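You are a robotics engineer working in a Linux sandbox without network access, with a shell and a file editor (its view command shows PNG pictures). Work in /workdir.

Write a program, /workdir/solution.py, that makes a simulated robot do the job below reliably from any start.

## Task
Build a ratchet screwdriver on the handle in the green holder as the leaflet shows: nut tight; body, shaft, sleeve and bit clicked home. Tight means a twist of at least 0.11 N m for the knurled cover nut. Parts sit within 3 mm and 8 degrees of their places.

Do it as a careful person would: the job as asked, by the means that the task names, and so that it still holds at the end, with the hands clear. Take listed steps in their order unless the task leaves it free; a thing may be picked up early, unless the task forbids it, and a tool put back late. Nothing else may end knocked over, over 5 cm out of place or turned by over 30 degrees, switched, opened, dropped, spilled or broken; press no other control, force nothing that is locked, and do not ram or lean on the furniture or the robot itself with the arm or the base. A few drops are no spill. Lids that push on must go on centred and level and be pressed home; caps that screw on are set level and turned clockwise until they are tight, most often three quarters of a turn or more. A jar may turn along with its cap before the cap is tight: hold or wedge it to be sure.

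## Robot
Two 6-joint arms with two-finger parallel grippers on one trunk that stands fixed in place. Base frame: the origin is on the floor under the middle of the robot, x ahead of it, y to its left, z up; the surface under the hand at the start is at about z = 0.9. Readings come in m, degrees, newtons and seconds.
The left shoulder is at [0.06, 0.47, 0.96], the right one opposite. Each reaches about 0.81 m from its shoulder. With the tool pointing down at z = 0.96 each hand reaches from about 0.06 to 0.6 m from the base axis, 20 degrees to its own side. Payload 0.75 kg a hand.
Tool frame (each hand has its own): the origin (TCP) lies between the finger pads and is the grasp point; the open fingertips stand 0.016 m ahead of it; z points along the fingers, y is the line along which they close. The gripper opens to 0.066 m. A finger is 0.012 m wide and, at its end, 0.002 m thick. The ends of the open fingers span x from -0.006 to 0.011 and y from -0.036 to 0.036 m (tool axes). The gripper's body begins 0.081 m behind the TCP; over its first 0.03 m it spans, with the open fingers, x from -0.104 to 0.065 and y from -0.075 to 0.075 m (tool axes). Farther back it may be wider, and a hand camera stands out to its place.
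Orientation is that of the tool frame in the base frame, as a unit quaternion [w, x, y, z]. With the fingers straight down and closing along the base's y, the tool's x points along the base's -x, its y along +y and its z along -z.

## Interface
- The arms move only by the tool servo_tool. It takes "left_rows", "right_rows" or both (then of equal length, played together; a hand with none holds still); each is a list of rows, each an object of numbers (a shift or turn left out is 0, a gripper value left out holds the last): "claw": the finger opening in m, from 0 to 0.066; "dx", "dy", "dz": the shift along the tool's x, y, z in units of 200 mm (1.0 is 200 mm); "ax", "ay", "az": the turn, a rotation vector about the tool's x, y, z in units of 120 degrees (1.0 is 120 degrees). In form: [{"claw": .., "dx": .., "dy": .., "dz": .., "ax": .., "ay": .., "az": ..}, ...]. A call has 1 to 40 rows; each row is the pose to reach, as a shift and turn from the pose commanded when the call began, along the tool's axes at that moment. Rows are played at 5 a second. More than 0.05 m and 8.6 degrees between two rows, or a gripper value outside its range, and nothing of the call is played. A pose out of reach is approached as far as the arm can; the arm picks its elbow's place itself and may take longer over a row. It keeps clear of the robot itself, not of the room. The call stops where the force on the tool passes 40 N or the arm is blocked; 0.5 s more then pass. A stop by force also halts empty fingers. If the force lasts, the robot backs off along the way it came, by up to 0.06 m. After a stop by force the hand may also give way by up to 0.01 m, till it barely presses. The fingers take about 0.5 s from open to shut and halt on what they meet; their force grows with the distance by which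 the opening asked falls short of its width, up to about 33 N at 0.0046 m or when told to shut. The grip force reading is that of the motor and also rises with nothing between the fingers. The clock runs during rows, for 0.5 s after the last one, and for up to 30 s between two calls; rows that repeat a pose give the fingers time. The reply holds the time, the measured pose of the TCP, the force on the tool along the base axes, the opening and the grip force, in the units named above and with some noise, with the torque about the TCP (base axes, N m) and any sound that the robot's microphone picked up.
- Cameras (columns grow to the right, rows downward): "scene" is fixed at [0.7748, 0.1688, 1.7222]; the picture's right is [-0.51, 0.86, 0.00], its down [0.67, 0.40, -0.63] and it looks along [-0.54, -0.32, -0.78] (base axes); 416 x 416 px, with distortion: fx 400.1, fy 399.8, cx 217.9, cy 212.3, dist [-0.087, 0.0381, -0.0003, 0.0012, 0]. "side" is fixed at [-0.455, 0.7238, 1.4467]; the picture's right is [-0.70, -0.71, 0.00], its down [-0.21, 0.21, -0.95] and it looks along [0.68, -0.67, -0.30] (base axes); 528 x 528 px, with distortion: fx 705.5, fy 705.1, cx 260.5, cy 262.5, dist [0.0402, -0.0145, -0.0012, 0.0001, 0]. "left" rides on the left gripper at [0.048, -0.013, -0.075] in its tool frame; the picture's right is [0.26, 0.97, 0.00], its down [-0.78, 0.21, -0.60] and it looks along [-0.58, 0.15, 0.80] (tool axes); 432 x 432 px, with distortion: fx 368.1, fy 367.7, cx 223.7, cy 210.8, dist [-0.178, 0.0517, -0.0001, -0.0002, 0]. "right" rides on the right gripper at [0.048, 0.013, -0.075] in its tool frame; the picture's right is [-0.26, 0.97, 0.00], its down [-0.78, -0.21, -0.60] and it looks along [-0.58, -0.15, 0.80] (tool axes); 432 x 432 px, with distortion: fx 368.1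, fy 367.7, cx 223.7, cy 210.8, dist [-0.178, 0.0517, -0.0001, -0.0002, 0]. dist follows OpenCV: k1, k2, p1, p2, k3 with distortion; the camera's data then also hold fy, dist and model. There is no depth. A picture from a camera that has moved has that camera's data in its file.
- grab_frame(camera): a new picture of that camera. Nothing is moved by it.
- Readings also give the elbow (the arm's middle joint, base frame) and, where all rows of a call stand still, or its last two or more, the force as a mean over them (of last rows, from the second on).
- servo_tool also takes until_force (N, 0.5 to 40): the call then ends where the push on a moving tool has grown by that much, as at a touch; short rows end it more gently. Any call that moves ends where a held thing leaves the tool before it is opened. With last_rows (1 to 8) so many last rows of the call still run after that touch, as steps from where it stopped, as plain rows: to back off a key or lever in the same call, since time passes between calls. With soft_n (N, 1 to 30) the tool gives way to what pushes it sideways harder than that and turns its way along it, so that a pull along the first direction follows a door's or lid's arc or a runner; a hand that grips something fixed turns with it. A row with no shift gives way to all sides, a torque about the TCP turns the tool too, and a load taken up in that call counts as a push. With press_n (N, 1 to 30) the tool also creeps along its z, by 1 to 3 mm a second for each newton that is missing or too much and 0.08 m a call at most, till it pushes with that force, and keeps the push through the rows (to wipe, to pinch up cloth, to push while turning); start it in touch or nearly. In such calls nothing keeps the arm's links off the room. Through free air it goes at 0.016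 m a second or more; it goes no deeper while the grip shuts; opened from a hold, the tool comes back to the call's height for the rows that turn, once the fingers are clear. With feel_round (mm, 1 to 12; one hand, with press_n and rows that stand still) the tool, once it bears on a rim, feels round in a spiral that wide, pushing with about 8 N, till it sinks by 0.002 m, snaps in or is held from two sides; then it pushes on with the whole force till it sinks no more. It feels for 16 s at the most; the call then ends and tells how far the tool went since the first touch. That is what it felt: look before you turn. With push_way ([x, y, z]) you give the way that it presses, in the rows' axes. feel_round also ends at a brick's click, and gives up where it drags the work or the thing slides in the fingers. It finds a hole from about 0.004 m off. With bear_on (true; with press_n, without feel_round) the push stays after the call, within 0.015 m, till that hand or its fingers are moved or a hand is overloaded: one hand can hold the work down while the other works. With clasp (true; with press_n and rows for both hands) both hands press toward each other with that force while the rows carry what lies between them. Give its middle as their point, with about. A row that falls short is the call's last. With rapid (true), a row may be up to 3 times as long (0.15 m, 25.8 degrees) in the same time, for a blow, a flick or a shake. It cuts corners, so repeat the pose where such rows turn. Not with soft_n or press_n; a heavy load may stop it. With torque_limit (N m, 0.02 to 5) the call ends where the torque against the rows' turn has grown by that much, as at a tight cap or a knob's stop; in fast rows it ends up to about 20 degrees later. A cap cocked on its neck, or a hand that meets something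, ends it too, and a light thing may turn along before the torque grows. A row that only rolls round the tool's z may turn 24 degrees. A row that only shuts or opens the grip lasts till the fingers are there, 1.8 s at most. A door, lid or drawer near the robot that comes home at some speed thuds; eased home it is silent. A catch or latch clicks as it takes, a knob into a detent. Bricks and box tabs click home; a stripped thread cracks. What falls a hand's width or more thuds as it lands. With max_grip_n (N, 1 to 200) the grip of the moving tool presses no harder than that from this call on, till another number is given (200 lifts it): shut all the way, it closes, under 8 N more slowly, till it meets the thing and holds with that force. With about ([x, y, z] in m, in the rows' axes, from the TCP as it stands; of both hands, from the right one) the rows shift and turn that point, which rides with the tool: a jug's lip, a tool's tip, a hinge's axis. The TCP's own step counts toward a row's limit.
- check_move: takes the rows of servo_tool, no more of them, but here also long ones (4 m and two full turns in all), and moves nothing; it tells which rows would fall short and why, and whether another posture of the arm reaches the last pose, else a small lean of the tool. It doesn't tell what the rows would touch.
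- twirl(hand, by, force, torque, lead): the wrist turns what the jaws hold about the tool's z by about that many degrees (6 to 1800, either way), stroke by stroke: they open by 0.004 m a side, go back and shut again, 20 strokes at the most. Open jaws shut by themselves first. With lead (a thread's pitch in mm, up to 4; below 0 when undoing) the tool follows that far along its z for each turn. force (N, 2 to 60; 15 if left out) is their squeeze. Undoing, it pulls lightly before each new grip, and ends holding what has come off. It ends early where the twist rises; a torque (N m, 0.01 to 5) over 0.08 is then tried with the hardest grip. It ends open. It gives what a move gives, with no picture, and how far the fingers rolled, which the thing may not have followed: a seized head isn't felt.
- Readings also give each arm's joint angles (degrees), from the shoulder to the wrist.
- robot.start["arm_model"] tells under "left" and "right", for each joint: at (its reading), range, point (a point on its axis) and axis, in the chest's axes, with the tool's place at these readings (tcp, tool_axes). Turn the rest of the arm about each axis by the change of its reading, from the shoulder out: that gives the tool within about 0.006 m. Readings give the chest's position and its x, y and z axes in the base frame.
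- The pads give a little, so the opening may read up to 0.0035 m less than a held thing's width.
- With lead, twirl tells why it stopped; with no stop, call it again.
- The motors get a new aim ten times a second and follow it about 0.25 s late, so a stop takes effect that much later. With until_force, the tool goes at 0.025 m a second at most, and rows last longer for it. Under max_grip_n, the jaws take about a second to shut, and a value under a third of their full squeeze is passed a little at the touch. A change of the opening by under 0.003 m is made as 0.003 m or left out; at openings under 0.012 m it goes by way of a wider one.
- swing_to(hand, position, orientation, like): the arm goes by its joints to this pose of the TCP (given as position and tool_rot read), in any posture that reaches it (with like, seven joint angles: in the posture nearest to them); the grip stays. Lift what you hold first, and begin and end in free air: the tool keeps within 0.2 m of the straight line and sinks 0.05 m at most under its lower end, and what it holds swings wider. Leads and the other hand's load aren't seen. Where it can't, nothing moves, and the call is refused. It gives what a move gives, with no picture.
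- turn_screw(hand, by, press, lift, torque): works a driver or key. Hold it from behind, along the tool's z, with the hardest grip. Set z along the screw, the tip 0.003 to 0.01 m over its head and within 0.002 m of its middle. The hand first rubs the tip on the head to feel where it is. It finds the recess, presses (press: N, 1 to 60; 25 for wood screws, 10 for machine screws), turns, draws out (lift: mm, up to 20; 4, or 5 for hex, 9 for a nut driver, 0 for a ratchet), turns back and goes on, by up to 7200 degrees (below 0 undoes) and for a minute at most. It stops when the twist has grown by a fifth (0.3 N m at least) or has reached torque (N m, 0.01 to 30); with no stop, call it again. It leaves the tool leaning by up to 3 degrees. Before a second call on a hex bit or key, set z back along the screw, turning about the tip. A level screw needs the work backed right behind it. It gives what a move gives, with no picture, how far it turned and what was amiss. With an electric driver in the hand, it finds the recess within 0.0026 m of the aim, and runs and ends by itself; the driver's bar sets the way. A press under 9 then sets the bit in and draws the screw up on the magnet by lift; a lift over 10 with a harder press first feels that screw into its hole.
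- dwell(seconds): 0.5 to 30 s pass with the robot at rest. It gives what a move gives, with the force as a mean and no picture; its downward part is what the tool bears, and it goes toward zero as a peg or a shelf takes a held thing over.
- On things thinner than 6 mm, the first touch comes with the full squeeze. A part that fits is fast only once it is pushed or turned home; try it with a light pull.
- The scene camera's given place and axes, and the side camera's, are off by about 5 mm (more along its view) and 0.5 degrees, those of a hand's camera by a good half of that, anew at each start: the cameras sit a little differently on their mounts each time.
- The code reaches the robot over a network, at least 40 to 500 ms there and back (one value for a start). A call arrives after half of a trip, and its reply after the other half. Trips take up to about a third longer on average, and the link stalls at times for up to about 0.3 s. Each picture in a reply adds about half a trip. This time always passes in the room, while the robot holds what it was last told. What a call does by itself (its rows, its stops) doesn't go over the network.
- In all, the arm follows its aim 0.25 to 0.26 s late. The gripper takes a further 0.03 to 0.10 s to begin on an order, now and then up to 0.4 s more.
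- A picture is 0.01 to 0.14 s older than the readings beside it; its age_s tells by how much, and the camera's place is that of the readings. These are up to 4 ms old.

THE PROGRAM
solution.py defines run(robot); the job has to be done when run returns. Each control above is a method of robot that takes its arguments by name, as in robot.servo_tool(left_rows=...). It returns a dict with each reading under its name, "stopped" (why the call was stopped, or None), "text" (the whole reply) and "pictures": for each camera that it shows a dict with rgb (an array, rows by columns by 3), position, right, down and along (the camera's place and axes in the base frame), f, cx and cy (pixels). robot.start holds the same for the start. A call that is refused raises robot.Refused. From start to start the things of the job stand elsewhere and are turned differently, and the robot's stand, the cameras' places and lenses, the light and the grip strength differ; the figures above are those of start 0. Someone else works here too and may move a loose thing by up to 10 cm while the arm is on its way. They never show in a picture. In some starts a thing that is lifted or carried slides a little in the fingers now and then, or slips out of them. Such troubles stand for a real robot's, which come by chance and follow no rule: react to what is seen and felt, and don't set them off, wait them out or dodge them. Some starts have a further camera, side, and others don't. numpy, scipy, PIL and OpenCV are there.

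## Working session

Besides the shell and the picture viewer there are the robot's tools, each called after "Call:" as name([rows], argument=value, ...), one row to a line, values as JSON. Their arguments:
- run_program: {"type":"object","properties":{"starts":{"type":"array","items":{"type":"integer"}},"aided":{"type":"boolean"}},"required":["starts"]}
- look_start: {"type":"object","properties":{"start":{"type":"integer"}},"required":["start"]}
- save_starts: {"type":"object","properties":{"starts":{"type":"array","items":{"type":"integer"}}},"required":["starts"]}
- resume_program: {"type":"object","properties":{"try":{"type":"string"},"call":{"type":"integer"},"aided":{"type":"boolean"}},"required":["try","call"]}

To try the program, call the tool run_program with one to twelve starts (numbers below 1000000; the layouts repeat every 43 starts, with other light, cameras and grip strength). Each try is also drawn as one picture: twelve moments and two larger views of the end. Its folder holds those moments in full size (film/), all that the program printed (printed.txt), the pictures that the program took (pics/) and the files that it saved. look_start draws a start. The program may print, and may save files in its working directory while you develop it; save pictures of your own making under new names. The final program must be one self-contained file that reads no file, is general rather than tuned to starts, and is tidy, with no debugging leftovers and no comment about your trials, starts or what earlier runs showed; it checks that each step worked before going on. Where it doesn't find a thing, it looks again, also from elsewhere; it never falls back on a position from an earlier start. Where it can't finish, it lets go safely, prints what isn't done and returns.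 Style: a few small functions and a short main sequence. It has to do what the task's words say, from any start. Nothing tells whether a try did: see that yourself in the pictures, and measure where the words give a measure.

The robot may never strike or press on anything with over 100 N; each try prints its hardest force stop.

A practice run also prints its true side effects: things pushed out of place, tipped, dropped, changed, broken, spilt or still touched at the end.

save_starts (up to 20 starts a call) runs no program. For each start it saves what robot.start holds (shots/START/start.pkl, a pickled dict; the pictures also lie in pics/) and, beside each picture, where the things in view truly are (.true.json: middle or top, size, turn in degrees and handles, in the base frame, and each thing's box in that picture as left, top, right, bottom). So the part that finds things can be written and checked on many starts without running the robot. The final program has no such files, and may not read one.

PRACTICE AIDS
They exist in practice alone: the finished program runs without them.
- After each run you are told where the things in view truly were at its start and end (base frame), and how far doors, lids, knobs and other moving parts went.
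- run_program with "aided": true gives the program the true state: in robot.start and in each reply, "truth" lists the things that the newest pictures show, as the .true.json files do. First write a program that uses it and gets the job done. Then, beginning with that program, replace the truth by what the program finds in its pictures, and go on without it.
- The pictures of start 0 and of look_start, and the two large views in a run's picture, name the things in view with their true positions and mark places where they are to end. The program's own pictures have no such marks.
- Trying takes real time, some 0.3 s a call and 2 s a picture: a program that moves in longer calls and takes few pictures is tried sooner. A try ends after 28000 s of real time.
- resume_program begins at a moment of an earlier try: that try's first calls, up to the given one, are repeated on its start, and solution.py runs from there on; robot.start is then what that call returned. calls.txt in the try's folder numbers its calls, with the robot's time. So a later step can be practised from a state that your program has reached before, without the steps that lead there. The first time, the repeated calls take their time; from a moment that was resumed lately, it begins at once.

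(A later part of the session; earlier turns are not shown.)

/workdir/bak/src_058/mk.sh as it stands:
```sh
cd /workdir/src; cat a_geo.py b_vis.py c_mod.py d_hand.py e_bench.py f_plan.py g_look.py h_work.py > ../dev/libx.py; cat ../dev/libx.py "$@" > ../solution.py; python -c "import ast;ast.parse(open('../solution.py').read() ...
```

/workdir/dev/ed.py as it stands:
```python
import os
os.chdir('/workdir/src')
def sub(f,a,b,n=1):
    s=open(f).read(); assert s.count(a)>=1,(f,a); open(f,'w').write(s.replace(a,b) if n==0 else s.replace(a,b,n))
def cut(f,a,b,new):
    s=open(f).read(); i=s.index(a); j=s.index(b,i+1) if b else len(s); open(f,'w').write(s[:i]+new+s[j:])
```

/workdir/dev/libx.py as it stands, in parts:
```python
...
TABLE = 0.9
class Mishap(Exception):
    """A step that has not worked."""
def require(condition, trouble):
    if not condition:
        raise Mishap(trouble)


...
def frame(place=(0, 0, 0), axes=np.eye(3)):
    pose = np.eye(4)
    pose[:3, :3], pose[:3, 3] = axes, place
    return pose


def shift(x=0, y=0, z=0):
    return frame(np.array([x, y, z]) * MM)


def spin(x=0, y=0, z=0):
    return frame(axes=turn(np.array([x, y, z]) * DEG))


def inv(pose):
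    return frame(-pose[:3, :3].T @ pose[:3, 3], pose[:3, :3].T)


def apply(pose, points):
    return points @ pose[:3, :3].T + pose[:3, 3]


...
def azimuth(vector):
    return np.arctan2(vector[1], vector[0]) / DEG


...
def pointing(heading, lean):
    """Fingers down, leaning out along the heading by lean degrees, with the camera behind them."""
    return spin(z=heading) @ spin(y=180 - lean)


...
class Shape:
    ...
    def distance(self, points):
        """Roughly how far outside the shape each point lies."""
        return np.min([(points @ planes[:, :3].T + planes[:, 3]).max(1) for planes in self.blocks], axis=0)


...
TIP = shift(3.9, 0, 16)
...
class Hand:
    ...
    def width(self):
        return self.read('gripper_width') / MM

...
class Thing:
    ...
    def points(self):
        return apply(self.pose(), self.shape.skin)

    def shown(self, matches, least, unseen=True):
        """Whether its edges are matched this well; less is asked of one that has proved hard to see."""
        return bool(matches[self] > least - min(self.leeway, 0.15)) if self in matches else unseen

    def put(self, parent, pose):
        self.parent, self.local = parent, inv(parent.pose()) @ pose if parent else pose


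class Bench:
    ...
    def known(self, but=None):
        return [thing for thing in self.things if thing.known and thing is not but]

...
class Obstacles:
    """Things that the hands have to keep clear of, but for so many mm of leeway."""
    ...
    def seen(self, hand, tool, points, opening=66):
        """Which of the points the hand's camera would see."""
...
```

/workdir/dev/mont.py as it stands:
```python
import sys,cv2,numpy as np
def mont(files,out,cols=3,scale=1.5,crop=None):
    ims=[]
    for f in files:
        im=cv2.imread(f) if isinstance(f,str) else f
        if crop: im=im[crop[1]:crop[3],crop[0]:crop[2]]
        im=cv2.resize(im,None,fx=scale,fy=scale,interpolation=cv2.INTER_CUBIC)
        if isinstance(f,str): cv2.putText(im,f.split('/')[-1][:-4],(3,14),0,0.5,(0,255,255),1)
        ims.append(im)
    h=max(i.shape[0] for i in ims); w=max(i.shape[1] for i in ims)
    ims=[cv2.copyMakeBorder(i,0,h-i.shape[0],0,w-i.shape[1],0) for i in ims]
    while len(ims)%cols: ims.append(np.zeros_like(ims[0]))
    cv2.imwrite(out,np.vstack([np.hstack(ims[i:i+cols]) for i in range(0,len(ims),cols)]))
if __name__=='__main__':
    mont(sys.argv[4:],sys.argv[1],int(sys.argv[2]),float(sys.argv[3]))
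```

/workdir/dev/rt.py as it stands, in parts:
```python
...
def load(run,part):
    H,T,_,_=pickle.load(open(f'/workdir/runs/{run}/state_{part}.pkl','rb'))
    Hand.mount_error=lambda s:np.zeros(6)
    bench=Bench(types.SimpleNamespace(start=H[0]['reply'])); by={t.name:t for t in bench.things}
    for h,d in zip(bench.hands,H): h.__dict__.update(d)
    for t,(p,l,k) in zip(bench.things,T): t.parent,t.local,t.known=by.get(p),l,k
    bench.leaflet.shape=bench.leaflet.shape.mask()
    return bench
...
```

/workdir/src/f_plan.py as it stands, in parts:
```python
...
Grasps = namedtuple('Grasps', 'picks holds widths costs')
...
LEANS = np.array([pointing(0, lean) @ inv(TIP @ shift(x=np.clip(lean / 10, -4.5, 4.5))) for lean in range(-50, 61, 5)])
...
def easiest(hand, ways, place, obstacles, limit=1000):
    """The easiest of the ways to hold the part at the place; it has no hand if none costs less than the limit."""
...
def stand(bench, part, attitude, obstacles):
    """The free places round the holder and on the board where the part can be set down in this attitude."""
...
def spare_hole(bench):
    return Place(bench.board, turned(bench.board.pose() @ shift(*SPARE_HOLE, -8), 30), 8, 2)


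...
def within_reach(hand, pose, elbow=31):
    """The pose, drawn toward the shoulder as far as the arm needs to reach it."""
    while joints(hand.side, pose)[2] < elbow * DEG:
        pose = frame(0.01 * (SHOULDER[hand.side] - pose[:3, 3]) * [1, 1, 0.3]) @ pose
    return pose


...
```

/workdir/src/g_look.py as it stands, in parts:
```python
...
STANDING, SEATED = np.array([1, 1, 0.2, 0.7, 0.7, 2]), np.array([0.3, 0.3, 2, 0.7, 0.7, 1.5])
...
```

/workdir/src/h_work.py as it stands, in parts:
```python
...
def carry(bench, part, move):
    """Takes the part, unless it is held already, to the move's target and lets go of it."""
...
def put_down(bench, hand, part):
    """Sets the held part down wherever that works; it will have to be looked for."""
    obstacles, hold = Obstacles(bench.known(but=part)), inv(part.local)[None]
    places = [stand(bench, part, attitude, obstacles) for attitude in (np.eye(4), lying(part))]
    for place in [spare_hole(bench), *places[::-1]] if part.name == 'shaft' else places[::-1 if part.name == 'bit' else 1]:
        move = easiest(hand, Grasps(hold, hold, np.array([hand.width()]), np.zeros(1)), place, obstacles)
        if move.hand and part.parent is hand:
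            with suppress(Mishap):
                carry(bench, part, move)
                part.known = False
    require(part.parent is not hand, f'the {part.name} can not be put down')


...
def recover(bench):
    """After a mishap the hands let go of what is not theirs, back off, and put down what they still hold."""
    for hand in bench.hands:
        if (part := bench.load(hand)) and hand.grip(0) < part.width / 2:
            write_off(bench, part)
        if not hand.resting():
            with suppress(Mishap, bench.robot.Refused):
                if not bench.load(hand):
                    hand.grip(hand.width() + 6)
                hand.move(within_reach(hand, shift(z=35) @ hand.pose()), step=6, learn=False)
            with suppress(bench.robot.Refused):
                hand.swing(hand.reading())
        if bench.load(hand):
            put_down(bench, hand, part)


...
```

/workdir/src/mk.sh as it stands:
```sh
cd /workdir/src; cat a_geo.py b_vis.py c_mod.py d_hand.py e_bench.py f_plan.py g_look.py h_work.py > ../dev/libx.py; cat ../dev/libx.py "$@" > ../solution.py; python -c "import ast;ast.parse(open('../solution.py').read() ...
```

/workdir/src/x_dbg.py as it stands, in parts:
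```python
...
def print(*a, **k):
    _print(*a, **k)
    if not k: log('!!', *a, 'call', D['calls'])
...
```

```bash
cd /workdir; cp bak/solution_final2.py solution.py; awk '/^MOUNT collar/{p=1} p' runs/058_start131/log.txt | cut -c1-190 | grep -v "^ *$" | head -64; ls runs/058_start131 | grep -E "collar|sight" | tr '\n' ' '
```

```text
MOUNT collar call 295 clock 725.2 real 877
 plan collar right cost 7 lean 15 15 w38 to body up [0.421, -0.315, 1.019] [43, 32, 66, 2, 67, -9] [20, -2, 98, 6, 71, -26] 4s
   look 83 r d4.0 [-0.5 -0.1 -2.1 -0.1 -0.0 -0.0] 0.61  collar:0.57 [-0.1 -0.1 0.1 -0.2 0.2 0.0] T 
   look 84 r d0.7 [-0.4 -0.1 -0.1 0.0 -0.0 -0.0] 0.60  collar:0.55 [-0.0 -0.0 0.0 -0.1 0.1 -0.0] T 
   look 85 r d0.7 [0.3 -0.2 0.0 -0.2 -0.0 -0.0] 0.59  collar:0.57 [0.0 0.1 0.0 0.0 0.0 -0.0] T 
  picked F[1.4, 1.8, -0.3] w37.8
   route collar 5 [ 0.  0. 35.] [0. 0. 5.] 14s
     < 315 stopped in row 5 (right hand): the held thing left the tool; the commanded pose is now the measured one
    SEND right from [44. 32. 64. -1. 69. -7.] now [41. 24. 70. -1. 70. -9.] [41. 24.  0. 70. -1. 70. -9.] n 24
        [44. 29. 61. -2. 72. -7.] [ 0.466 -0.084  1.008]
        [ 40.  18.  75.  -0.  68. -10.] [ 0.455 -0.142  1.021]
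        [ 35.   9.  85.  -0.  68. -13.] [ 0.445 -0.202  1.037]
        [ 35.  12.  72.  -0.  81. -12.] [ 0.447 -0.201  1.083]
        [ 29.   1.  79.   1.  81. -17.] [ 0.429 -0.262  1.118]
        [ 21.  -6.  88.   3.  79. -23.] [ 0.419 -0.32   1.111]
        [ 21.  -4.  88.   2.  80. -23.] [ 0.422 -0.319  1.102]
!! stopped in row 5 (right hand): the held thing left the tool; the commanded pose is now the measured one call 315
 recover ['collar', None] [0.0, 36.6]
MOUNT collar call 319 clock 779.7 real 926
 find collar
   look 86 r d4.0 [-0.6 -1.0 -1.0 -0.3 0.0 0.0] 0.51/0.64 board:0.84 collar:0.43 [11.4 -21.4 0.1 1.6 0.7 0.0] T 
   look 87 r d0.5 [0.0 0.0 -0.0 -0.0 0.0 -0.0] 0.65 board:0.84 collar:0.49 [-0.1 0.0 0.0 0.1 0.1 0.0] T 
    among 48 [-0.3 0.0 0.0 0.1 0.2 0.0] yaw 0
 found [ 0.47  -0.143  0.925] T 
 plan collar right cost 15 lean 10 10 w38 to body up [0.421, -0.315, 1.019] [39, 29, 71, -2, 71, 25] [24, 1, 94, -2, 76, 9] 5s
   look 88 r d3.6 [-1.7 0.1 -2.2 0.0 0.1 -0.1] 0.56  collar:0.53 [0.8 -0.0 0.0 -0.8 -0.3 0.0] T 
   look 89 r d0.8 [0.2 0.7 -0.1 0.0 -0.1 -0.0] 0.60  collar:0.57 [-0.4 -0.2 -0.0 -0.2 -0.2 -0.0] T 
   look 90 r d0.7 [-0.2 -0.0 0.0 -0.2 -0.1 0.1] 0.63  collar:0.56 [-0.1 -0.2 0.0 0.0 -0.1 -0.0] T 
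  picked F[5.9, 5.2, 1.4] w37.8
   route collar 3 [  0.   0. 132.] [0. 0. 0.] 12s
   look 91 r d4.0 [-0.0 -0.3 0.8 -0.0 -0.0 -0.1] 0.34/0.35 body:0.51 collar:0.22 [0.6 0.1 -1.9 0.4 0.5 0.1] T 
   look 92 r d0.5 [-0.0 0.0 0.0 -0.0 0.0 -0.0] 0.36/0.36 body:0.52 collar:0.23 [0.0 0.0 -0.1 0.0 0.0 0.0] T 
    among 23 25 24 15 22 22 17 23 23 23 19 21 20 17 19 23 [0.1 0.1 -0.3 0.1 0.1 0.2] yaw -0
!! the collar is askew in the fingers call 341
 recover ['collar', None] [37.8, 36.6]
!! the collar can not be put down call 344
 recover ['collar', None] [37.8, 36.6]
!! the collar can not be put down call 347
 recover ['collar', None] [37.8, 36.6]
!! the collar can not be put down call 350
 recover ['collar', None] [37.8, 36.6]
!! the collar can not be put down call 353
 recover ['collar', None] [37.8, 36.6]
!! the collar can not be put down call 356
 recover ['collar', None] [37.8, 36.6]
!! the collar can not be put down call 359
 recover ['collar', None] [37.8, 36.6]
!! the collar can not be put down call 362
 recover ['collar', None] [37.8, 36.6]
!! the collar can not be put down call 365
 recover ['collar', None] [37.8, 36.6]
!! the collar can not be put down call 368
 recover ['collar', None] [37.8, 36.6]
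!! the collar can not be put down call 371
!! Not done: collar, nut, shaft, magnet, sleeve, bit call 371
 recover ['collar', None] [37.8, 36.6]
!! the collar can not be put down call 374
 recover ['collar', None] [37.8, 36.6]
!! the collar can not be put down call 377
 recover ['collar', None] [37.8, 36.6]
!! the collar can not be put down call 380
 recover ['collar', None] [37.8, 36.6]
!! the collar can not be put down call 383
 recover ['collar', None] [37.8, 36.6]
001sight.jpg 003sight.jpg 005sight.jpg 010sight.jpg 011sight.jpg 012sight.jpg 013sight.jpg 014sight.jpg 015sight.jpg 016sight.jpg 017sight.jpg 019sight.jpg 020sight.jpg 021sight.jpg 022sight.jpg 023sight.jpg 024sight.jpg 025sight.jpg 026sight.jpg 028sight.jpg 029sight.jpg 030sight.jpg 031sight.jpg 032sight.jpg 033sight.jpg 034sight.jpg 035sight.jpg 037sight.jpg 083collar.jpg 084collar.jpg 085collar.jpg 086collar.jpg 087collar.jpg 088collar.jpg 089collar.jpg 090collar.jpg 091collar.jpg 092collar.jpg state_collar.pkl state_collar1.pkl 
```

```bash
cd /workdir; sed -n 120,305p src/g_look.py
```

```text
def overlook(bench, hand, spot):
    """A picture of the table toward a spot, from high above its near edge."""
    y = np.clip(spot[1], *sorted([hand.rest[1, 3], -hand.rest[1, 3] / 20]))
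    place = within_reach(hand, frame([0.3, y, 1.15]) @ pointing(0, 0), 45)[:3, 3]
    travel(bench, hand, frame(place) @ pointing(azimuth(spot[:2] - place[:2] + [0.12, 0]), 0), 66)
    picture = hand.snap()
    picture.cover(hand.fingers(inv(hand.mount), hand.width()))
    return picture


def sightings(bench, scene, shapes, attitudes, spots):
    """Where a large thing seems to be: in the scene picture, and then from the hands along the table."""
    yield sight(scene, scene.pose, np.repeat([5, 0.5], 3), shapes, attitudes, spots, 3)
    for y in (-0.05, -0.25, 0.1, 0.25):
        hand = bench.hands[y > 0]
        picture = overlook(bench, hand, np.array([0.45, y]))
        yield sight(picture, hand.pose() @ hand.mount, hand.doubt(), shapes, attitudes, spots, 7, hand.fingers(hand.pose(), 66))


def locate(bench, scene, thing, yaws, spots, hands):
    """Finds a large thing with what it carries, and makes sure of it with these hands' cameras."""
    group = [other for other in bench.things if other.root() is thing]
    shapes = [(other.shape, inv(thing.pose()) @ other.pose()) for other in group if not other.kind or other.kind.width > 13]
    for score, pose in sightings(bench, scene, shapes, [spin(z=yaw) for yaw in yaws], spots):
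        thing.local, found = pose if score > 0.4 else thing.local, score > 0.4
        for hand in hands if found else ():
            picture = overlook(bench, hand, pose[:2, 3])
            if bench.holder.known and not thing.known:
                look(bench, hand, bench.holder, picture=picture)
            for other in group:
                other.known = True
            loose, least = ({thing: ROUGH}, 0.53) if hand is hands[0] else ({}, 0.35)
            found = found and look(bench, hand, thing, loose, picture).get(thing, 0) > least
        for other in group:
            other.known = found
        if found:
            return True


def survey(bench):
    """Finds those of the large things whose places aren't known."""
    for hand in bench.hands:
        park(bench, hand)
    scene = Picture(bench.robot.grab_frame(camera='scene')['pictures']['scene'])
    if not bench.holder.known:
        require(locate(bench, scene, bench.holder, range(-60, 61, 20), grid((0.25, 0.7), (-0.45, 0.2), 6), [bench.right]),
                'the holder is not to be seen')
    yaw = azimuth(bench.holder.pose()[:, 0])
    if not bench.leaflet.known:
        if locate(bench, scene, bench.leaflet, yaw + np.arange(-15, 16, 3), bench.area((0.12, 0.3), (-0.2, 0.1), 8), []):
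            look(bench, bench.right, bench.holder, {bench.leaflet: ROUGH})
            bench.leaflet.shape = bench.leaflet.shape.mask()
    spots = bench.area((-0.12, 0.2), (0.05, 0.52), 6) + [0, 0, 25 * MM]
    require(locate(bench, scene, bench.board, yaw + np.arange(-48, 49, 4), spots, bench.hands), 'the parts board is not to be seen')


def attitudes(part):
    """The ways in which the part may rest on the origin."""
    standing = list(turned(np.eye(4), 15)[:part.kind.symmetry % 360 // 15 or 1])
    if part.name in ('body', 'gear', 'nut', 'sleeve'):
        standing += [pose @ spin(x=180) @ shift(z=-part.kind.height) for pose in standing]
    return standing + list(turned(np.eye(4), 10) @ lying(part))


def glance(bench, part, hand, spots):
    """Looks for the part on those of the spots that the hand sees well. Returns a score, a pose and which spots these are."""
    picture, size = hand.snap(), max(part.kind.height, part.kind.width)
    look(bench, hand, bench.board, picture=picture)
    tool, camera, best = hand.pose(), hand.pose() @ hand.mount, (0, None)
    seen = Obstacles(bench.known()).seen(hand, tool, spots + np.random.normal([0, 0, 3], [5, 5, 0], spots.shape) * MM)
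    seen &= np.linalg.norm(spots - camera[:3, 3], axis=1) < 0.43
    for ground, chosen in ((bench.board, bench.on_board(spots) > 0), (None, bench.on_board(spots) < 0)):
        masks = [(thing.shape.mask(), thing.pose()) for thing in bench.known(but=ground)] + hand.fingers(tool, 66)
        picture.cover([(shape, inv(camera) @ pose) for shape, pose in masks])
        for speck in specks(picture, inv(camera), spots[chosen & seen & (bench.off_holes(spots) > 6)], size):
            near = spots[chosen & (np.linalg.norm(spots - speck, axis=1) < (0.6 * size + 3) * MM)]
            score, pose = sight(picture, camera, np.repeat([1, 0.2], 3), [(part.shape, np.eye(4))], attitudes(part), near, 2, masks)
            if score > 0.3:
                score += 0.5 * distinctness(picture, apply(inv(camera) @ pose, part.shape.skin))
                best = max(best, (score, pose), key=lambda result: result[0])
    return *best, seen


def approach(bench, points, distance, leans):
    """Takes a camera to where it sees the points. Returns its hand, if any."""
    hand, tool = vantage(bench, points, distance, leans)
    if hand:
        travel(bench, hand, tool, 66)
    return hand


def close_up(bench, part, pose):
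    """Takes a camera close to the part in this pose, but not right over one that stands."""
    return approach(bench, apply(pose, part.shape.skin), 0.15, range(-15 if abs(pose[2, 2]) > 0.7 else -45, 56, 10))


def proud(part):
    """By how many mm the part stands above its seat."""
    return part.local[2, 3] / MM - part.kind.seat[2]


def perches(bench, hand, part, picture):
    """The poses in which the part may sit on its host: at any height, or, if it is squat and looks so, cocked in the mouth."""
    kind, seat = part.kind, shift(*part.kind.seat) @ spin(z=azimuth(part.local[:, 0]))
    poses = [part.local, *(shift(z=height) @ seat for height in np.arange(kind.mouth - 1, -2, -3))]
    cocked = [seat @ spin(z=angle) @ shift(z=kind.mouth - 3) @ spin(y=20) @ spin(z=-angle) for angle in range(0, 360, 45)]
    if kind.width > kind.height and look_among(bench, hand, part, part, COCKED, cocked, picture).get(part, 0) > 0.5:
        poses.append(part.local)
    return poses


def verify(bench, hand, part):
    """Whether the hand's camera shows the part about where it should be; this also finds out how it sits."""
    part.known, picture, spread = True, hand.snap(), SEATED if part.parent is bench.host(part) else STANDING
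    if spread is SEATED:
        look_among(bench, hand, part, part, spread, perches(bench, hand, part, picture), picture)
    else:
        lean = 4 if part.name == 'shaft' and upright(part.pose()) else 0.7
        play = 0.5 if part.parent is bench.board and part.local[2, 3] < -2 * MM else 3
        look(bench, hand, part.root(), {part: np.array([play, play, 0.1, lean, lean, 5])}, picture)
    matches = look_among(bench, hand, part.root(), part, spread / 2, turnings(part), picture)
    part.known = part.shown(matches, 0.47, unseen=False)
    if part.parent is bench.board and not part.known:
        bench.board.known = bench.board.shown(matches, 0.35)
    return part.known


def still_there(bench, part):
    """Whether the part is where it was last, unless the fingers have missed it there, or else in its rack."""
    last, missed, part.missed = (part.parent, part.local), part.missed, False
    for part.parent, part.local in [last] * (not missed) + [(bench.board, shift(*rack)) for rack in [part.kind.rack] if rack]:
        if (hand := close_up(bench, part, part.pose())) and verify(bench, hand, part):
            return True
    part.parent, part.local = last
    return False


def convincing(part):
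    """The score at which a find counts; small parts are more easily mistaken."""
    return (0.75 if part.kind.height * part.kind.width < 300 else 0.55) - min(part.leeway, 0.1)


def confirm(bench, part, pose, spots):
    """Whether the part, which seems to lie loose in this pose on these spots, shows there from close by."""
    if hand := close_up(bench, part, pose):
        score, pose, _ = glance(bench, part, hand, spots)
        if score > convincing(part):
            part.put(bench.footing(pose), pose)
            return verify(bench, hand, part)


def comb(bench, part, last):
    """Whether the part is found on the table or the board, by a search that spreads from this point."""
    spots = bench.ground(bench.area((-0.128, 0.21), (-0.34, 0.52), 2))
    spots = spots[Obstacles(bench.known()).gaps(spots + [0, 0, 3 * MM]).min(0) > 2 * MM]
    chances = 1 / (1 + (np.linalg.norm((spots - last)[:, :2], axis=1) / 0.12) ** 3)
    for _ in range(25):
        likeliest = spots[np.random.choice(len(spots), 300, p=chances / chances.sum())]
        near = np.linalg.norm(likeliest[:, None] - likeliest, axis=2) < 0.09
        points = likeliest[near[near.sum(1).argmax()]]
        chances[np.linalg.norm(spots - points.mean(0), axis=1) < 0.09] *= 0.7
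        if hand := approach(bench, points + [0, 0, 3 * MM], 0.27, (-35, -20, -5, 10)):
            score, pose, seen = glance(bench, part, hand, spots)
            chances[seen] *= 0.05
            if score > convincing(part) - 0.15:
                there = np.linalg.norm((spots - apply(pose, part.shape.skin).mean(0))[:, :2], axis=1) < 0.025
                if confirm(bench, part, pose, spots[there]):
                    return True
                spots, chances = spots[~there], chances[~there]


def find(bench, part):
    """Looks for a part, beginning where it was last."""
    lost = part.local[:3, 3].any()
    bench.left.thudded = bench.right.thudded = False
    if lost and still_there(bench, part):
        part.leeway += 0.05
    elif not bench.board.known:
        raise Mishap('the parts board has been moved')
    elif not comb(bench, part, (part.pose() if lost else (bench.board.pose() + bench.holder.pose()) / 2)[:3, 3]):
        part.leeway += 0.05
        raise Mishap(f'the {part.name} is not to be seen')
```

```bash
cd /workdir; R=runs/058_start131; python dev/mont.py v/a.png 3 0.55 $R/083collar.jpg $R/086collar.jpg $R/087collar.jpg $R/088collar.jpg $R/090collar.jpg $R/091collar.jpg; sed -n 1,82p src/e_bench.py; sed -n 54,93p src/c_mod.py
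```

```text
# ---------------------------------------------------------------- what is known of the bench

class Thing:
    """Something rigid, whose pose is kept relative to what carries it."""

    def __init__(self, name, shape, parent=None, local=np.eye(4), kind=None):
        self.name, self.shape, self.parent, self.local, self.kind = name, shape, parent, local, kind
        self.known, self.missed, self.misfits, self.width, self.leeway = False, False, 0, 0, 0

    def pose(self):
        return self.parent.pose() @ self.local if self.parent else self.local

    def root(self):
        return self.parent.root() if isinstance(self.parent, Thing) else self

    def points(self):
        return apply(self.pose(), self.shape.skin)

    def shown(self, matches, least, unseen=True):
        """Whether its edges are matched this well; less is asked of one that has proved hard to see."""
        return bool(matches[self] > least - min(self.leeway, 0.15)) if self in matches else unseen

    def put(self, parent, pose):
        self.parent, self.local = parent, inv(parent.pose()) @ pose if parent else pose


class Bench:
    def __init__(self, robot):
        self.robot, self.left, self.right = robot, Hand(robot, 'left'), Hand(robot, 'right')
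        self.hands = self.right, self.left
        self.board, self.holder = Thing('board', board_shape()), Thing('holder', holder_shape())
        self.leaflet = Thing('leaflet', leaflet_shape())
        self.handle = Thing('handle', handle_shape(), self.holder, shift(z=8))
        self.parts = [Thing(kind.name, SHAPES[kind.name.split()[0]], kind.rack and self.board, shift(*kind.rack or ()), kind)
                      for kind in KINDS]
        self.things = [self.board, self.holder, self.leaflet, self.handle, *self.parts]

    def known(self, but=None):
        return [thing for thing in self.things if thing.known and thing is not but]

    def host(self, part):
        return next(thing for thing in self.things if thing.name == part.kind.host)

    def seat(self, part):
        return self.host(part).pose() @ shift(*part.kind.seat)

    def finished(self, but):
        """A copy with the other parts on their seats."""
        later = copy(self)
        later.things = [copy(thing) if thing.kind and thing is not but else thing for thing in self.things]
        for part in later.known(but):
            if part.kind:
                part.parent, part.local = later.host(part), shift(*part.kind.seat)
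        return later

    def load(self, hand):
        return next((part for part in self.parts if part.parent is hand), None)

    def on_board(self, points):
        """How many mm inside the board's outline the points lie."""
        return (BOARD - abs(apply(inv(self.board.pose()), points)[..., :2]) / MM).min(-1)

    def footing(self, pose):
        """What carries a loose part in this pose: the board, or else nothing."""
        return self.board if pose[2, 3] > TABLE + 0.02 and self.on_board(pose[:3, 3]) > -10 else None

    def off_holes(self, points):
        """How many mm from the nearest of the board's holes the points lie."""
        return np.linalg.norm(apply(inv(self.board.pose()), points)[:, None, :2] / MM - HOLES, axis=2).min(1)

    def area(self, xs, ys, step):
        """A grid of spots on the table, laid out along the axes of the holder, which is screwed to it."""
        return apply(self.holder.pose(), grid(xs, ys, step, 0))

    def ground(self, points):
        """The spots under these points: on the board, on the holder's foot or on the table."""
        on_foot = (abs(apply(inv(self.holder.pose()), points)[:, :2]) < [37.5 * MM, 49.5 * MM]).all(1)
        return np.c_[points[:, :2], np.where(self.on_board(points) > 0, self.board.pose()[2, 3], TABLE + 7.8 * MM * on_foot)]



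SHAPES = {
    'body': body_shape(),
    'bush': Shape().cylinder(7, 0.3, 11.7).ring(7, 0.3).ring(6.65, 12).ring(4.9, 12).ring(4.33, 11).hole(polygon(4.9, 12)),
    'pawl': Shape().prism(oblong(4, 2.5, 1), oblong(4, 2.5, 26)).loop(oblong(4, 2.5, 26)).loop(oblong(4, 2.5, 1)),
    'gear': Shape().cylinder(4, 0.8, 9).cylinder(6.95, 9, 17).cylinder(5.56, 17, 30.7).ring(6.95, 9).ring(6.95, 17)
    .ring(5.15, 31).loop(hexagon(6.6, 29.9)).hole(polygon(4.8, 31)),
    'collar': Shape().cylinder(19, 0, 13).ring(19, 0).ring(19, 13).ring(16.6, 13).ring(15.72, 11.9).ring(15.72, 0.8)
    .hole(polygon(16.6, 13)),
    'nut': Shape().cylinder(19.4, 0, 15).ring(19.4, 0).ring(18.74, 18).ring(7.07, 18).ring(6.1, 16.85).ring(16.3, 0)
    .block(polygon(18.7, 18), polygon(18.7, 14)).hole(polygon(7.07, 18)),
    'shaft': Shape().prism(hexagon(6.35, 1), hexagon(6.35, 12)).cylinder(5.5, 12, 14.5).cylinder(4, 14.5, 58.4)
    .cylinder(5.3, 60, 73.2).loop(hexagon(6.35, 0.2)).ring(5.5, 12).ring(5.5, 14.4).ring(4, 16).ring(4, 28).ring(4, 44.7)
    .ring(4, 58.4).ring(5.3, 60).ring(3.85, 74).ring(3.2, 73.5).hole(polygon(4.4, 74)),
    'magnet': Shape().cylinder(2.95, 0.6, 13.4).ring(2.95, 0.6).ring(2.95, 13.3),
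    'sleeve': Shape().cylinder(7.5, 0.3, 28.5).ring(7.5, 0.3).ring(7.5, 28.5).ring(6.3, 30).loop(hexagon(6.6, 29))
    .ring(5.6, 0).hole(polygon(4.8, 30)),
    'bit': Shape().prism(hexagon(6.35, 0.5), hexagon(6.35, 14.5)).loop(hexagon(6.35, 0.3)).cylinder(2.85, 14.5, 20)
    .cylinder(2.8, 20, 24.7, 0.46),
}

# rack: its place on the board; seat: its place on the host; symmetry: degrees after which it fits again;
# grip, width, step: the height at which it is held, its width from there up, and the degrees between ways to hold it;
# mouth, depth: how far above the seat its foot meets the host, and where it is let go; push: the opening to click it with
Kind = namedtuple('Kind', 'name rack host seat symmetry height grip width step mouth depth push')
KINDS = [
    Kind('body', (30, 100, -20), 'handle', (0, 0, 87), 180, 44, 32, 30.6, 15, 20, 2, 21),
    Kind('bush', (-30, 110, 0), 'body', (0, 0, 24), 30, 12, 7.2, 14, 15, 20, 16, None),
    Kind('pawl 1', (-30, 65, -9), 'body', (0, 10, 24), 180, 27, 18, 5, 180, 20, 5, None),
    Kind('pawl 2', (-30, 20, -9), 'body', (0, -10, 24), 180, 27, 18, 5, 180, 20, 5, None),
    Kind('gear', (30, 40, -9), 'body', (0, 0, 27), 60, 31, 22, 11.1, 15, 15, 4, None),
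    Kind('collar', (30, -58, 0), 'body', (0, 0, 24), 360, 13, 3.5, 38, 15, 19.5, 0, None),
    Kind('nut', (30, -116, 0), 'body', (0, 0, 38), 30, 18, 5, 38.8, 15, 12, 4, None),
    Kind('shaft', (30, -10, -12), 'gear', (0, 0, 19), 60, 74, 28, 10.6, 15, 12, 3, 0),
    Kind('magnet', (-30, -25, -4), 'shaft', (0, 0, 65), 30, 14, 8.5, 5.9, 15, 9, 3, None),
    Kind('sleeve', (-30, -70, 0), 'shaft', (0, 0, 62), 60, 30, 18, 15, 15, 12, 2, 0),
    Kind('bit', None, 'sleeve', (0, 0, 17), 60, 25, 12, 6.35, 60, 13, 6, 14),
]
BOARD, SPARE_HOLE = np.array([62, 140]), (-30, -115)
HOLES = np.array([kind.rack[:2] for kind in KINDS if kind.rack and kind.rack[2]] + [SPARE_HOLE])
```

View /workdir/v/a.png

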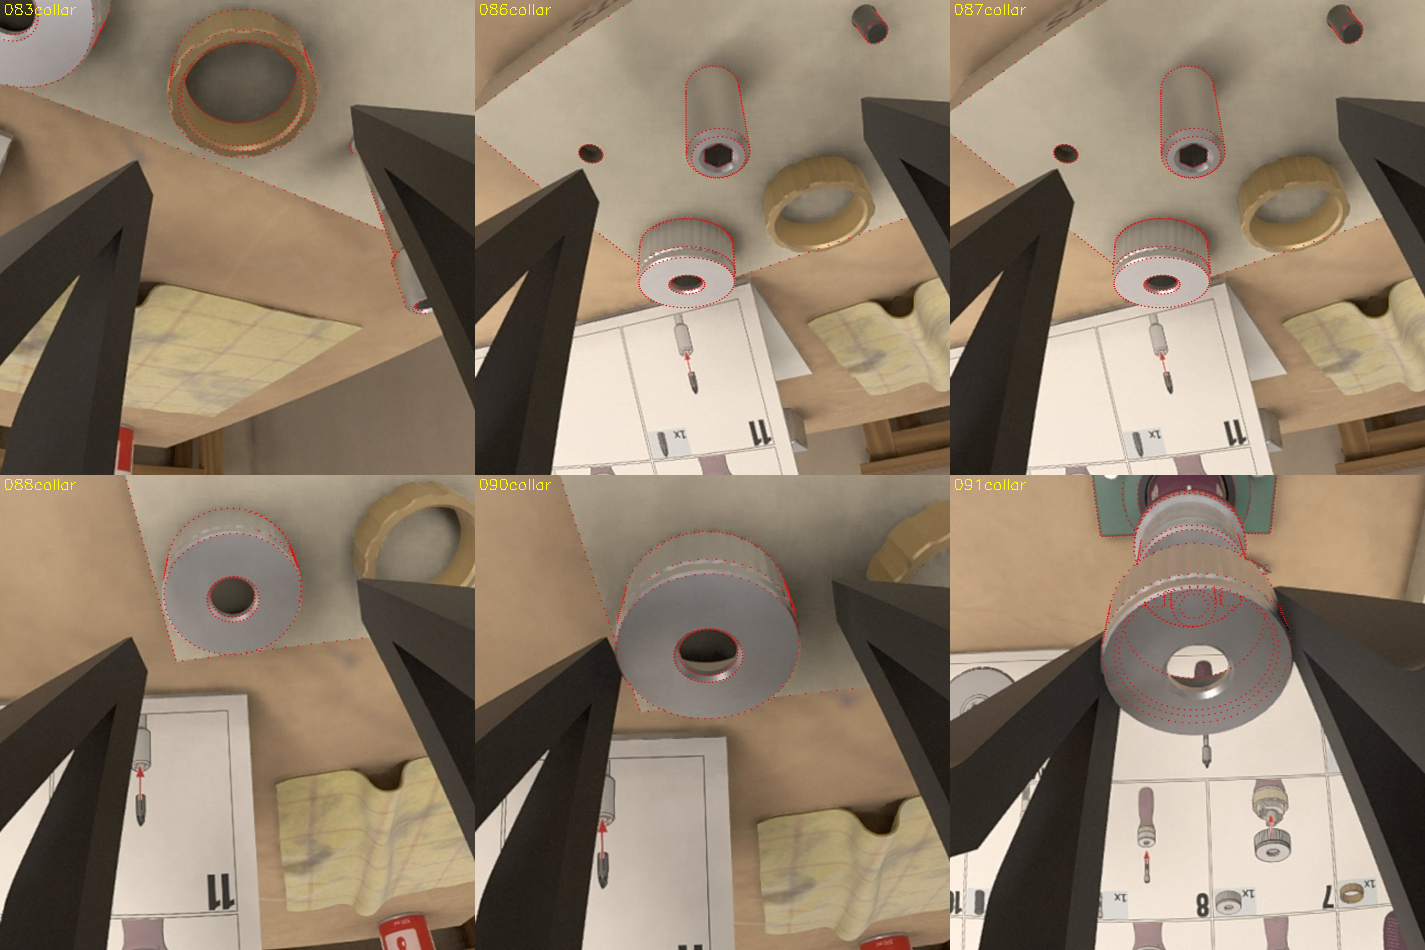

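```bash
cd /workdir; sed -n 1,150p src/f_plan.py
```

```text
# ---------------------------------------------------------------- planning

# picks, holds: the tool's poses in the part's frame, before and after the fingers have shut and so turned the part square
Grasps = namedtuple('Grasps', 'picks holds widths costs')
# onward: for a stand, [(hand, grasps with the cost of the rest of the way, obstacles)]
Place = namedtuple('Place', 'parent poses mouth depth onward', defaults=(0, 0, ()))
Move = namedtuple('Move', 'cost hand pick hold width place target', defaults=[None] * 6)
RELAY = 50
LEANS = np.array([pointing(0, lean) @ inv(TIP @ shift(x=np.clip(lean / 10, -4.5, 4.5))) for lean in range(-50, 61, 5)])
CORNERS = np.c_[np.r_[oblong(0, 24, -81) - [105, 0, 0], oblong(66, 24, -68), oblong(32, 75, -72)] * MM, np.ones(12)].T


def strain(hand, tools):
    """How awkward the poses are for the arm and its camera; 1000 and more is too awkward."""
    _, shoulder, elbow, twist, pitch, roll = joints(hand.side, shift(z=25) @ tools).T / DEG
    beyond = np.max([33 - elbow, elbow - 165, shoulder - 62, 20 - pitch, pitch - 120, abs(roll) - 158, abs(twist) - 150,
                     8 - ((tools[..., 2, :] @ CORNERS).min(-1).T - TABLE) / MM, 100 * tools[..., 2, 2].T + 30], axis=0)
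    view = np.arccos(np.clip(-(tools @ hand.mount)[..., 2, 2].T, -1, 1)) / DEG
    return (np.maximum(0, 62 - elbow) + 0.05 * abs(roll) + 0.1 * abs(twist) + 0.4 * abs(view - 45)
            + 0.5 * np.maximum(0, view - 58) + 2 * np.maximum(0, beyond + 10) + 1000 * (beyond > 0)).T


def crowding(obstacles, hand, tool, opening):
    """What it costs that the hand comes close to something as it goes down to this pose."""
    room = obstacles.room(hand, tool, opening)
    if room > -0.8:
        room = min(room, obstacles.room(hand, shift(z=35) @ tool, opening))
    return 8 * max(0, 2.5 - room) + 1000 * (room < -0.8)


def lying(part):
    """The part's pose as it lies along x, with its middle over the origin."""
    roll = -azimuth(part.local[2]) if isinstance(part.parent, Hand) else 90 * part.name.startswith('pawl')
    pose = spin(y=90 + 5.5 * (part.name == 'body')) @ shift(z=-part.kind.height / 2) @ spin(z=roll)
    return frame([0, 0, -apply(pose, part.shape.skin)[:, 2].min()]) @ pose


def grasps(part, pose):
    """The ways to take the part as it stands, lies or stands on its head in this pose; their costs vary after trouble."""
    kind, high, sites = part.kind, 0.72 * part.kind.height, []
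    if abs(pose[2, 2]) > 0.7:
        for along in [kind.grip] if upright(pose) else (high, 0.3 * kind.height):
            level = shift(z=along) @ spin(x=180 * (not upright(pose))) @ spin(z=30 * (kind.symmetry == 60))
            skin = apply(inv(level), part.shape.skin) / MM
            sites += [(site, site, np.ptp(skin[skin[:, 2] > -2, 1]), 0) for site in turned(pose @ level, kind.step)]
    else:
        width, middle, floor = max(kind.width, 7.5), kind.height / 2, apply(pose, part.shape.skin)[:, 2].min()
        spots = [(kind.grip, 0, 0, 0, width, 0), (high, 0, 0, 0, width, 10)]
        spots += [(middle, skew, 0, 0, width * 1.1 + 0.25 * abs(skew), 30 + abs(skew)) for skew in (-35, -18, 18, 35)]
        if kind.height < 32:
            spots += [(middle, 90, 90, aside, kind.height, 30 + 4 * abs(aside)) for aside in (-2.5, 0, 2.5)]
            spots.append((3, 0, 0, 0, width, 70))
        for (along, before, after, aside, across, cost), heading, side in product(spots, (0, 180), (0, 15, -15)):
            site = frame((pose @ shift(z=along))[:3, 3]) @ spin(z=azimuth(pose[:, 2]) + heading)
            sink = min((site[2, 3] - floor) / MM - 1.2 - abs(side) / 12, 3)
            sites.append((*(site @ spin(z=skew) @ shift(x=aside, z=-sink) @ spin(x=side) for skew in (before, after)),
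                          across, cost + abs(side)))
    picks, holds = (np.vstack([inv(pose) @ site[k] @ LEANS for site in sites]) for k in (0, 1))
    widths, extras = (np.repeat([site[k] for site in sites], len(LEANS)) for k in (2, 3))
    return Grasps(picks, holds, widths, extras + np.random.uniform(0, 300 * part.leeway, len(picks)))


def only(ways, chosen):
    return Grasps(*(column[chosen] for column in ways))


def square(ways):
    """Those of the ways in which the fingers close straight across the part's axis."""
    return only(ways, abs(ways.picks[:, 2, 1]) < 0.1)


def watchful(hand, ways):
    """Those of the ways in which the camera sees the spot under the part's foot."""
    eyes = ways.holds @ hand.mount
    spot = np.linalg.inv(eyes) @ [0, 0, -8 * MM, 1]
    in_view = abs(spot[:, 1]) < (0.52 + 0.08 * flat(ways.holds)) * spot[:, 2]
    return square(only(ways._replace(costs=ways.costs + 250 * flat(ways.holds)), in_view & (eyes[:, 2, 2] > -0.9)))


def costs(hand, ways, poses):
    return ways.costs + strain(hand, poses[:, None] @ ways.holds)


def usable(hand, ways, poses, obstacles, gaps):
    """Those of the ways that suit the part in one of these poses, with what that costs added.

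    The fingers stand open by the first of the gaps for which there is room."""
    tools = poses[:, None] @ ways.picks
    table = ways.costs + strain(hand, tools)
    for row, k in np.argwhere(table < 1000):
        extras = (crowding(obstacles, hand, tools[row, k], ways.widths[k] + gap) + 20 * (gaps[0] - gap) for gap in gaps)
        table[row, k] += next((extra for extra in extras if extra < 1000), 1000)
    return only(ways._replace(costs=table.min(0)), table.min(0) < 1000)


def rests(place):
    """For each pose of a place, a column of the least that the way on from there can cost."""
    tables = [RELAY + costs(hand, ways, place.poses) for hand, ways, _ in place.onward]
    return np.hstack(tables or [np.zeros((len(place.poses), 1))]).min(1, initial=1000, keepdims=True)


def easiest(hand, ways, place, obstacles, limit=1000):
    """The easiest of the ways to hold the part at the place; it has no hand if none costs less than the limit."""
    poses, rest, best = shift(z=place.depth) @ place.poses, rests(place), Move(limit)
    if rest.min(initial=1000) + ways.costs.min(initial=1000) >= limit:
        return best
    table = costs(hand, ways, poses) + rest
    for count, (row, k) in enumerate(zip(*np.unravel_index(np.argsort(table, axis=None)[:4000], table.shape))):
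        if table[row, k] + 0.1 * count >= best.cost:
            break
        cost = table[row, k] + crowding(obstacles, hand, poses[row] @ ways.holds[k], ways.widths[k] + 6)
        if cost < best.cost and place.onward:
            cost += RELAY - rest[row, 0] + min(easiest(other, next_ways, Place(None, place.poses[[row]]), later).cost
                                               for other, next_ways, later in place.onward)
        if cost < best.cost:
            best = Move(cost, hand, ways.picks[k], ways.holds[k], ways.widths[k], place, place.poses[row])
    return best


def stand(bench, part, attitude, obstacles):
    """The free places round the holder and on the board where the part can be set down in this attitude."""
    spots, poses = bench.ground(bench.area((-0.085, 0.05), (-0.15, 0.45), 20)), [np.zeros((0, 4, 4))]
    for spot, turning in product(spots[spots[:, 1] < 0.12], turned(np.eye(4), 20) @ attitude):
        pose = frame(spot) @ turning
        points = apply(pose, part.shape.skin)
        foot = points[points[:, 2] < spot[2] + 2 * MM]
        if (min(bench.on_board(foot).min(), bench.off_holes(foot).min() - 4) > 5 if bench.footing(pose)
                else bench.on_board(points).max() < -10):
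            if part.shape.distance(apply(inv(pose), obstacles.near(pose))).min(initial=1) > 8 * MM:
                poses.append(pose[None])
    return Place(None, np.vstack(poses))


def spare_hole(bench):
    return Place(bench.board, turned(bench.board.pose() @ shift(*SPARE_HOLE, -8), 30), 8, 2)


def next_move(bench, part, later=None):
    """The easiest move of the part to its seat, or else to a stand from which it gets there, now or on the later bench.

    Parts go to their seats from upright; what lies is stood up first, and what stands on its head is laid down before that."""
    kind, source, later, right = part.kind, part.pose(), later or bench, bench.right
    now, then = Obstacles(bench.known(but=part), min(10 * part.leeway, 4)), Obstacles(later.known(but=part))
    seat = Place(bench.host(part), turned(later.seat(part), kind.symmetry), kind.mouth, kind.depth)
    moves = [easiest(right, usable(right, watchful(right, grasps(part, source)), source[None], then, [9, 6]), seat, then)]
    if moves[0].cost < RELAY + 10:
        return moves[0]
    last = usable(right, watchful(right, grasps(part, np.eye(4))), shift(z=kind.depth) @ seat.poses, then, [6])
```

```bash
cd /workdir/src; PYTHONPATH=../dev python - <<'E'
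from ed import *
sub('f_plan.py', '''def lying(part):
    """The part's pose as it lies along x, with its middle over the origin."""
    roll = -azimuth(part.local[2]) if isinstance(part.parent, Hand) else 90 * part.name.startswith('pawl')
    pose = spin(y=90 + 5.5 * (part.name == 'body')) @ shift(z=-part.kind.height / 2) @ spin(z=roll)
    return frame([0, 0, -apply(pose, part.shape.skin)[:, 2].min()]) @ pose
''', '''def grounded(part, attitude):
    """The part's pose as it meets the ground in this attitude, with its middle over the origin."""
    pose = frame(np.zeros(3), attitude[:3, :3]) @ shift(z=-part.kind.height / 2)
    return frame([0, 0, -apply(pose, part.shape.skin)[:, 2].min()]) @ pose


def lying(part):
    """The part's pose as it lies along x."""
    roll = -azimuth(part.local[2]) if isinstance(part.parent, Hand) else 90 * part.name.startswith('pawl')
    return grounded(part, spin(y=90 + 5.5 * (part.name == 'body')) @ spin(z=roll))
''')
sub('g_look.py', '''def verify(bench, hand, part):
''', '''def swallowed(bench, part):
    """Whether the part's middle would lie inside a wider part, whose edges are then the ones that were seen."""
    middle = part.points().mean(0, keepdims=True)
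    return any(other.shape.distance(apply(inv(other.pose()), middle))[0] < 0
               for other in bench.known() if other.kind and other.kind.width > part.kind.width)


def verify(bench, hand, part):
''')
sub('g_look.py', '''    part.known = part.shown(matches, 0.47, unseen=False)
''', '''    part.known = part.shown(matches, 0.47, unseen=False) and (spread is SEATED or not swallowed(bench, part))
''')
sub('h_work.py', '''    """Sets the held part down wherever that works; it will have to be looked for."""
    obstacles, hold = Obstacles(bench.known(but=part)), inv(part.local)[None]
    places = [stand(bench, part, attitude, obstacles) for attitude in (np.eye(4), lying(part))]
    for place in [spare_hole(bench), *places[::-1]] if part.name == 'shaft' else places[::-1 if part.name == 'bit' else 1]:
        move = easiest(hand, Grasps(hold, hold, np.array([hand.width()]), np.zeros(1)), place, obstacles)
        if move.hand and part.parent is hand:
            with suppress(Mishap):
                carry(bench, part, move)
                part.known = False
    require(part.parent is not hand, f'the {part.name} can not be put down')
''', '''    """Sets the held part down, if need be with the fingertips first or just as it hangs; it will have to be looked for."""
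    obstacles, hanging = Obstacles(bench.known(but=part)), grounded(part, pointing(0, 0) @ part.local)
    places = [stand(bench, part, attitude, obstacles) for attitude in (np.eye(4), lying(part))]
    places = places[::-1 if part.name in ('shaft', 'bit') else 1]
    places += [place._replace(depth=9) for place in (places[0], stand(bench, part, hanging, obstacles))]
    for place in [spare_hole(bench)] * (part.name == 'shaft') + places:
        hold = inv(part.local)[None]
        if (move := easiest(hand, Grasps(hold, hold, np.array([hand.width()]), np.zeros(1)), place, obstacles)).hand:
            with suppress(Mishap):
                carry(bench, part, move)
        if part.parent is not hand:
            part.known = False
            return
    raise Mishap(f'the {part.name} can not be put down')
''')
sub('h_work.py', '''                hand.move(within_reach(hand, shift(z=35) @ hand.pose()), step=6, learn=False)
''', '''                low = hand.pose()[2, 3] < TABLE + 0.33
                hand.move(within_reach(hand, shift(z=35 * low) @ hand.pose()), step=6, learn=False)
''')
E
sh mk.sh; cat res.sh x_res.py; cd ../dev; cat > q2.py <<'E'
from rt import *
import time
b=load('058_start131','collar1'); h=b.right; p=b.parts[5]
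print(p.name,p.parent and p.parent.name,p.pose()[:3,3].round(3))
p.known=True
for pos in ([.47,-.143,.925],[.464,-.091,.925],[.459,-.121,.925]):
    p.put(b.board,frame(pos)); print(pos,swallowed(b,p))
b0=load('058_start131','body'); print([swallowed(b0,q) for q in b0.parts if q.known])
for dz,sw in ((0,0),(-2,0),(-4,0),(-9,0),(-2,40)):
    hold=shift(z=3.5+dz)@LEANS[12]@TIP@spin(y=sw)@inv(TIP); p.parent,p.local=h,inv(hold)
    t0=time.time(); ob=Obstacles(b.known(but=p)); hanging=grounded(p,pointing(0,0)@p.local)
    places=[stand(b,p,a,ob) for a in (np.eye(4),lying(p))]; places+=[q._replace(depth=9) for q in (places[0],stand(b,p,hanging,ob))]
    print(dz,sw,[(len(q.poses),round(easiest(h,Grasps(hold[None],hold[None],np.array([37.8]),np.zeros(1)),q,ob).cost)) for q in places],'%.0fs'%(time.time()-t0))
E
timeout 400 python q2.py
```

```text
cd /workdir/src; echo "PATH, FIRST = '/workdir/runs/$1/state_$(echo $2 | tr -d ' ').pkl', '$2'" > x_arg.py; sh mk.sh x_dbg.py x_res.py x_arg.py $3; grep "MOUNT $2" ../runs/$1/log.txt | head -1


def run(robot):
    bench = resumed(Counted(robot), PATH)
    try:
        for part in bench.parts[[p.name for p in bench.parts].index(FIRST):][:globals().get("COUNT", 20)]:
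            bench.right.clicked = False
            persist(bench, mount, part)
        persist(bench, withdraw)
    except Exception: log(traceback.format_exc())
    pickle.dump(D.get('shots'), open('shots.pkl', 'wb'))
collar board [ 0.457 -0.123  0.925]
[0.47, -0.143, 0.925] True
[0.464, -0.091, 0.925] False
[0.459, -0.121, 0.925] False
[False, False, False, False, False, False, False, False, False, False, False]
0 0 [(1332, 1), (1784, 1000), (1332, 1), (1448, 3)] 2s
-2 0 [(1332, 11), (1784, 1000), (1332, 1), (1448, 3)] 3s
-4 0 [(1332, 27), (1784, 1000), (1332, 1), (1448, 3)] 3s
-9 0 [(1332, 1000), (1784, 1000), (1332, 1), (1448, 3)] 4s
-2 40 [(1332, 35), (1788, 50), (1332, 14), (1616, 3)] 3s
```

```bash
cd /workdir/src; cat > x_arg.py <<'E'
PATH, FIRST, COUNT = '/workdir/runs/058_start131/state_collar1.pkl', 'collar', 1
E
sh mk.sh x_dbg.py x_res.py x_arg.py
```

```text
(no output)
```

Call:
resume_program(try="058_start131", call=319)

```text
start 131: the program ran to its end; ended at 872 s after 40 calls; force stops 0; side effects: none; picture: runs/059_start131/film.png
truly, at the start (base frame, m): small bronze bush middle [0.387, 0.071, 0.931], turned -83.0 degrees; steel pawl middle [0.392, 0.026, 0.929], turned -83.0 degrees; steel pawl middle [0.397, -0.019, 0.929], turned -83.0 degrees; ratchet gear middle [0.455, 0.008, 0.932], turned -83.0 degrees; fluted selector collar middle [0.466, -0.089, 0.932], turned -83.0 degrees; rod magnet middle [0.403, -0.063, 0.928], turned -83.0 degrees; ratchet body middle [0.448, 0.068, 0.927], turned -83.0 degrees; knurled cover nut middle [0.473, -0.147, 0.934], turned -83.0 degrees; screwdriver shaft middle [0.46, -0.042, 0.95], turned -83.0 degrees; bit holder sleeve middle [0.408, -0.108, 0.94], turned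 -83.0 degrees; new cross-head bit middle [0.484, -0.278, 0.903], turned 162.0 degrees; bare screwdriver handle middle [0.423, -0.32, 0.962], turned -90.0 degrees; beige parts board middle [0.43, -0.035, 0.912], turned -83.0 degrees
truly, at the end (base frame, m): small bronze bush middle [0.423, -0.32, 1.025], turned -152.0 degrees; steel pawl middle [0.422, -0.31, 1.033], turned -92.0 degrees; steel pawl middle [0.423, -0.33, 1.033], turned -90.0 degrees; ratchet gear middle [0.423, -0.32, 1.038], turned -81.0 degrees; fluted selector collar middle [0.422, -0.32, 1.026], turned -91.0 degrees; ratchet body middle [0.423, -0.32, 1.017], turned -90.0 degrees; knurled cover nut middle [0.473, -0.147, 0.934], turned -83.0 degrees; screwdriver shaft middle [0.46, -0.042, 0.95], turned -83.0 degrees; bit holder sleeve middle [0.408, -0.108, 0.94], turned -83.0 degrees; bare screwdriver handle middle [0.423, -0.32, 0.962], turned -90.0 degrees; deep nineteen millimetre socket middle [0.424, -0.731, 0.938], turned -99.0 degrees; screwdriver leaflet middle [0.64, -0.35, 1.033], turned -90.0 degrees; deep twenty-four millimetre socket middle [0.499, -0.731, 0.938], turned -79.0 degrees; short twelve millimetre socket middle [0.363, -0.789, 0.919], turned -96.0 degrees
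```

```bash
cd /workdir/src; cat > x_arg.py <<'E'
PATH, FIRST, COUNT = '/workdir/runs/058_start131/state_collar1.pkl', 'collar', 2
swallowed = lambda bench, part: False
E
sh mk.sh x_dbg.py x_res.py x_arg.py; cut -c1-150 ../runs/059_start131/log.txt | head -12
```

```text
MOUNT collar call 319 clock 779.7 real 217
 find collar
   look 86 r d4.0 [-1.5 -0.0 -1.3 -0.1 0.1 -0.0] 0.51/0.65 board:0.84 collar:0.54 [13.9 -22.0 0.0 -0.2 -0.3 -0.0] T 
   look 87 r d0.5 [-0.0 -0.0 0.0 0.0 -0.0 0.0] 0.66 board:0.85 collar:0.55 [-0.1 0.0 -0.0 -0.0 -0.0 -0.0] T 
    among 55 [-0.1 0.0 -0.0 -0.1 -0.0 -0.0] yaw -0
   look 88 r d2.7 [-0.7 -0.1 -0.3 0.3 0.1 0.2] 0.62 board:0.87 collar:0.62 [-2.6 -1.0 -0.0 -0.2 -0.0 -0.0] T 
   look 89 r d0.5 [-0.0 -0.0 0.0 -0.0 -0.0 0.0] 0.62 board:0.86 collar:0.62 [0.0 0.0 -0.0 -0.0 0.0 -0.0] T 
    among 62 [0.0 -0.0 -0.0 -0.0 0.0 -0.0] yaw 6
 found [ 0.462 -0.088  0.925] T 
 plan collar right cost 15 lean 10 10 w38 to body up [0.421, -0.315, 1.019] [42, 36, 58, 4, 76, -25] [20, 2, 92, 6, 78, -41] 1s
   look 90 r d4.0 [0.3 -0.1 0.0 0.2 0.0 0.0] 0.67  collar:0.61 [0.0 -0.0 0.1 0.0 0.1 -0.0] T 
   look 91 r d0.8 [-0.1 0.4 -0.9 -0.1 -0.1 0.0] 0.65  collar:0.60 [-0.0 -0.0 0.0 0.1 0.0 -0.0] T 
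```

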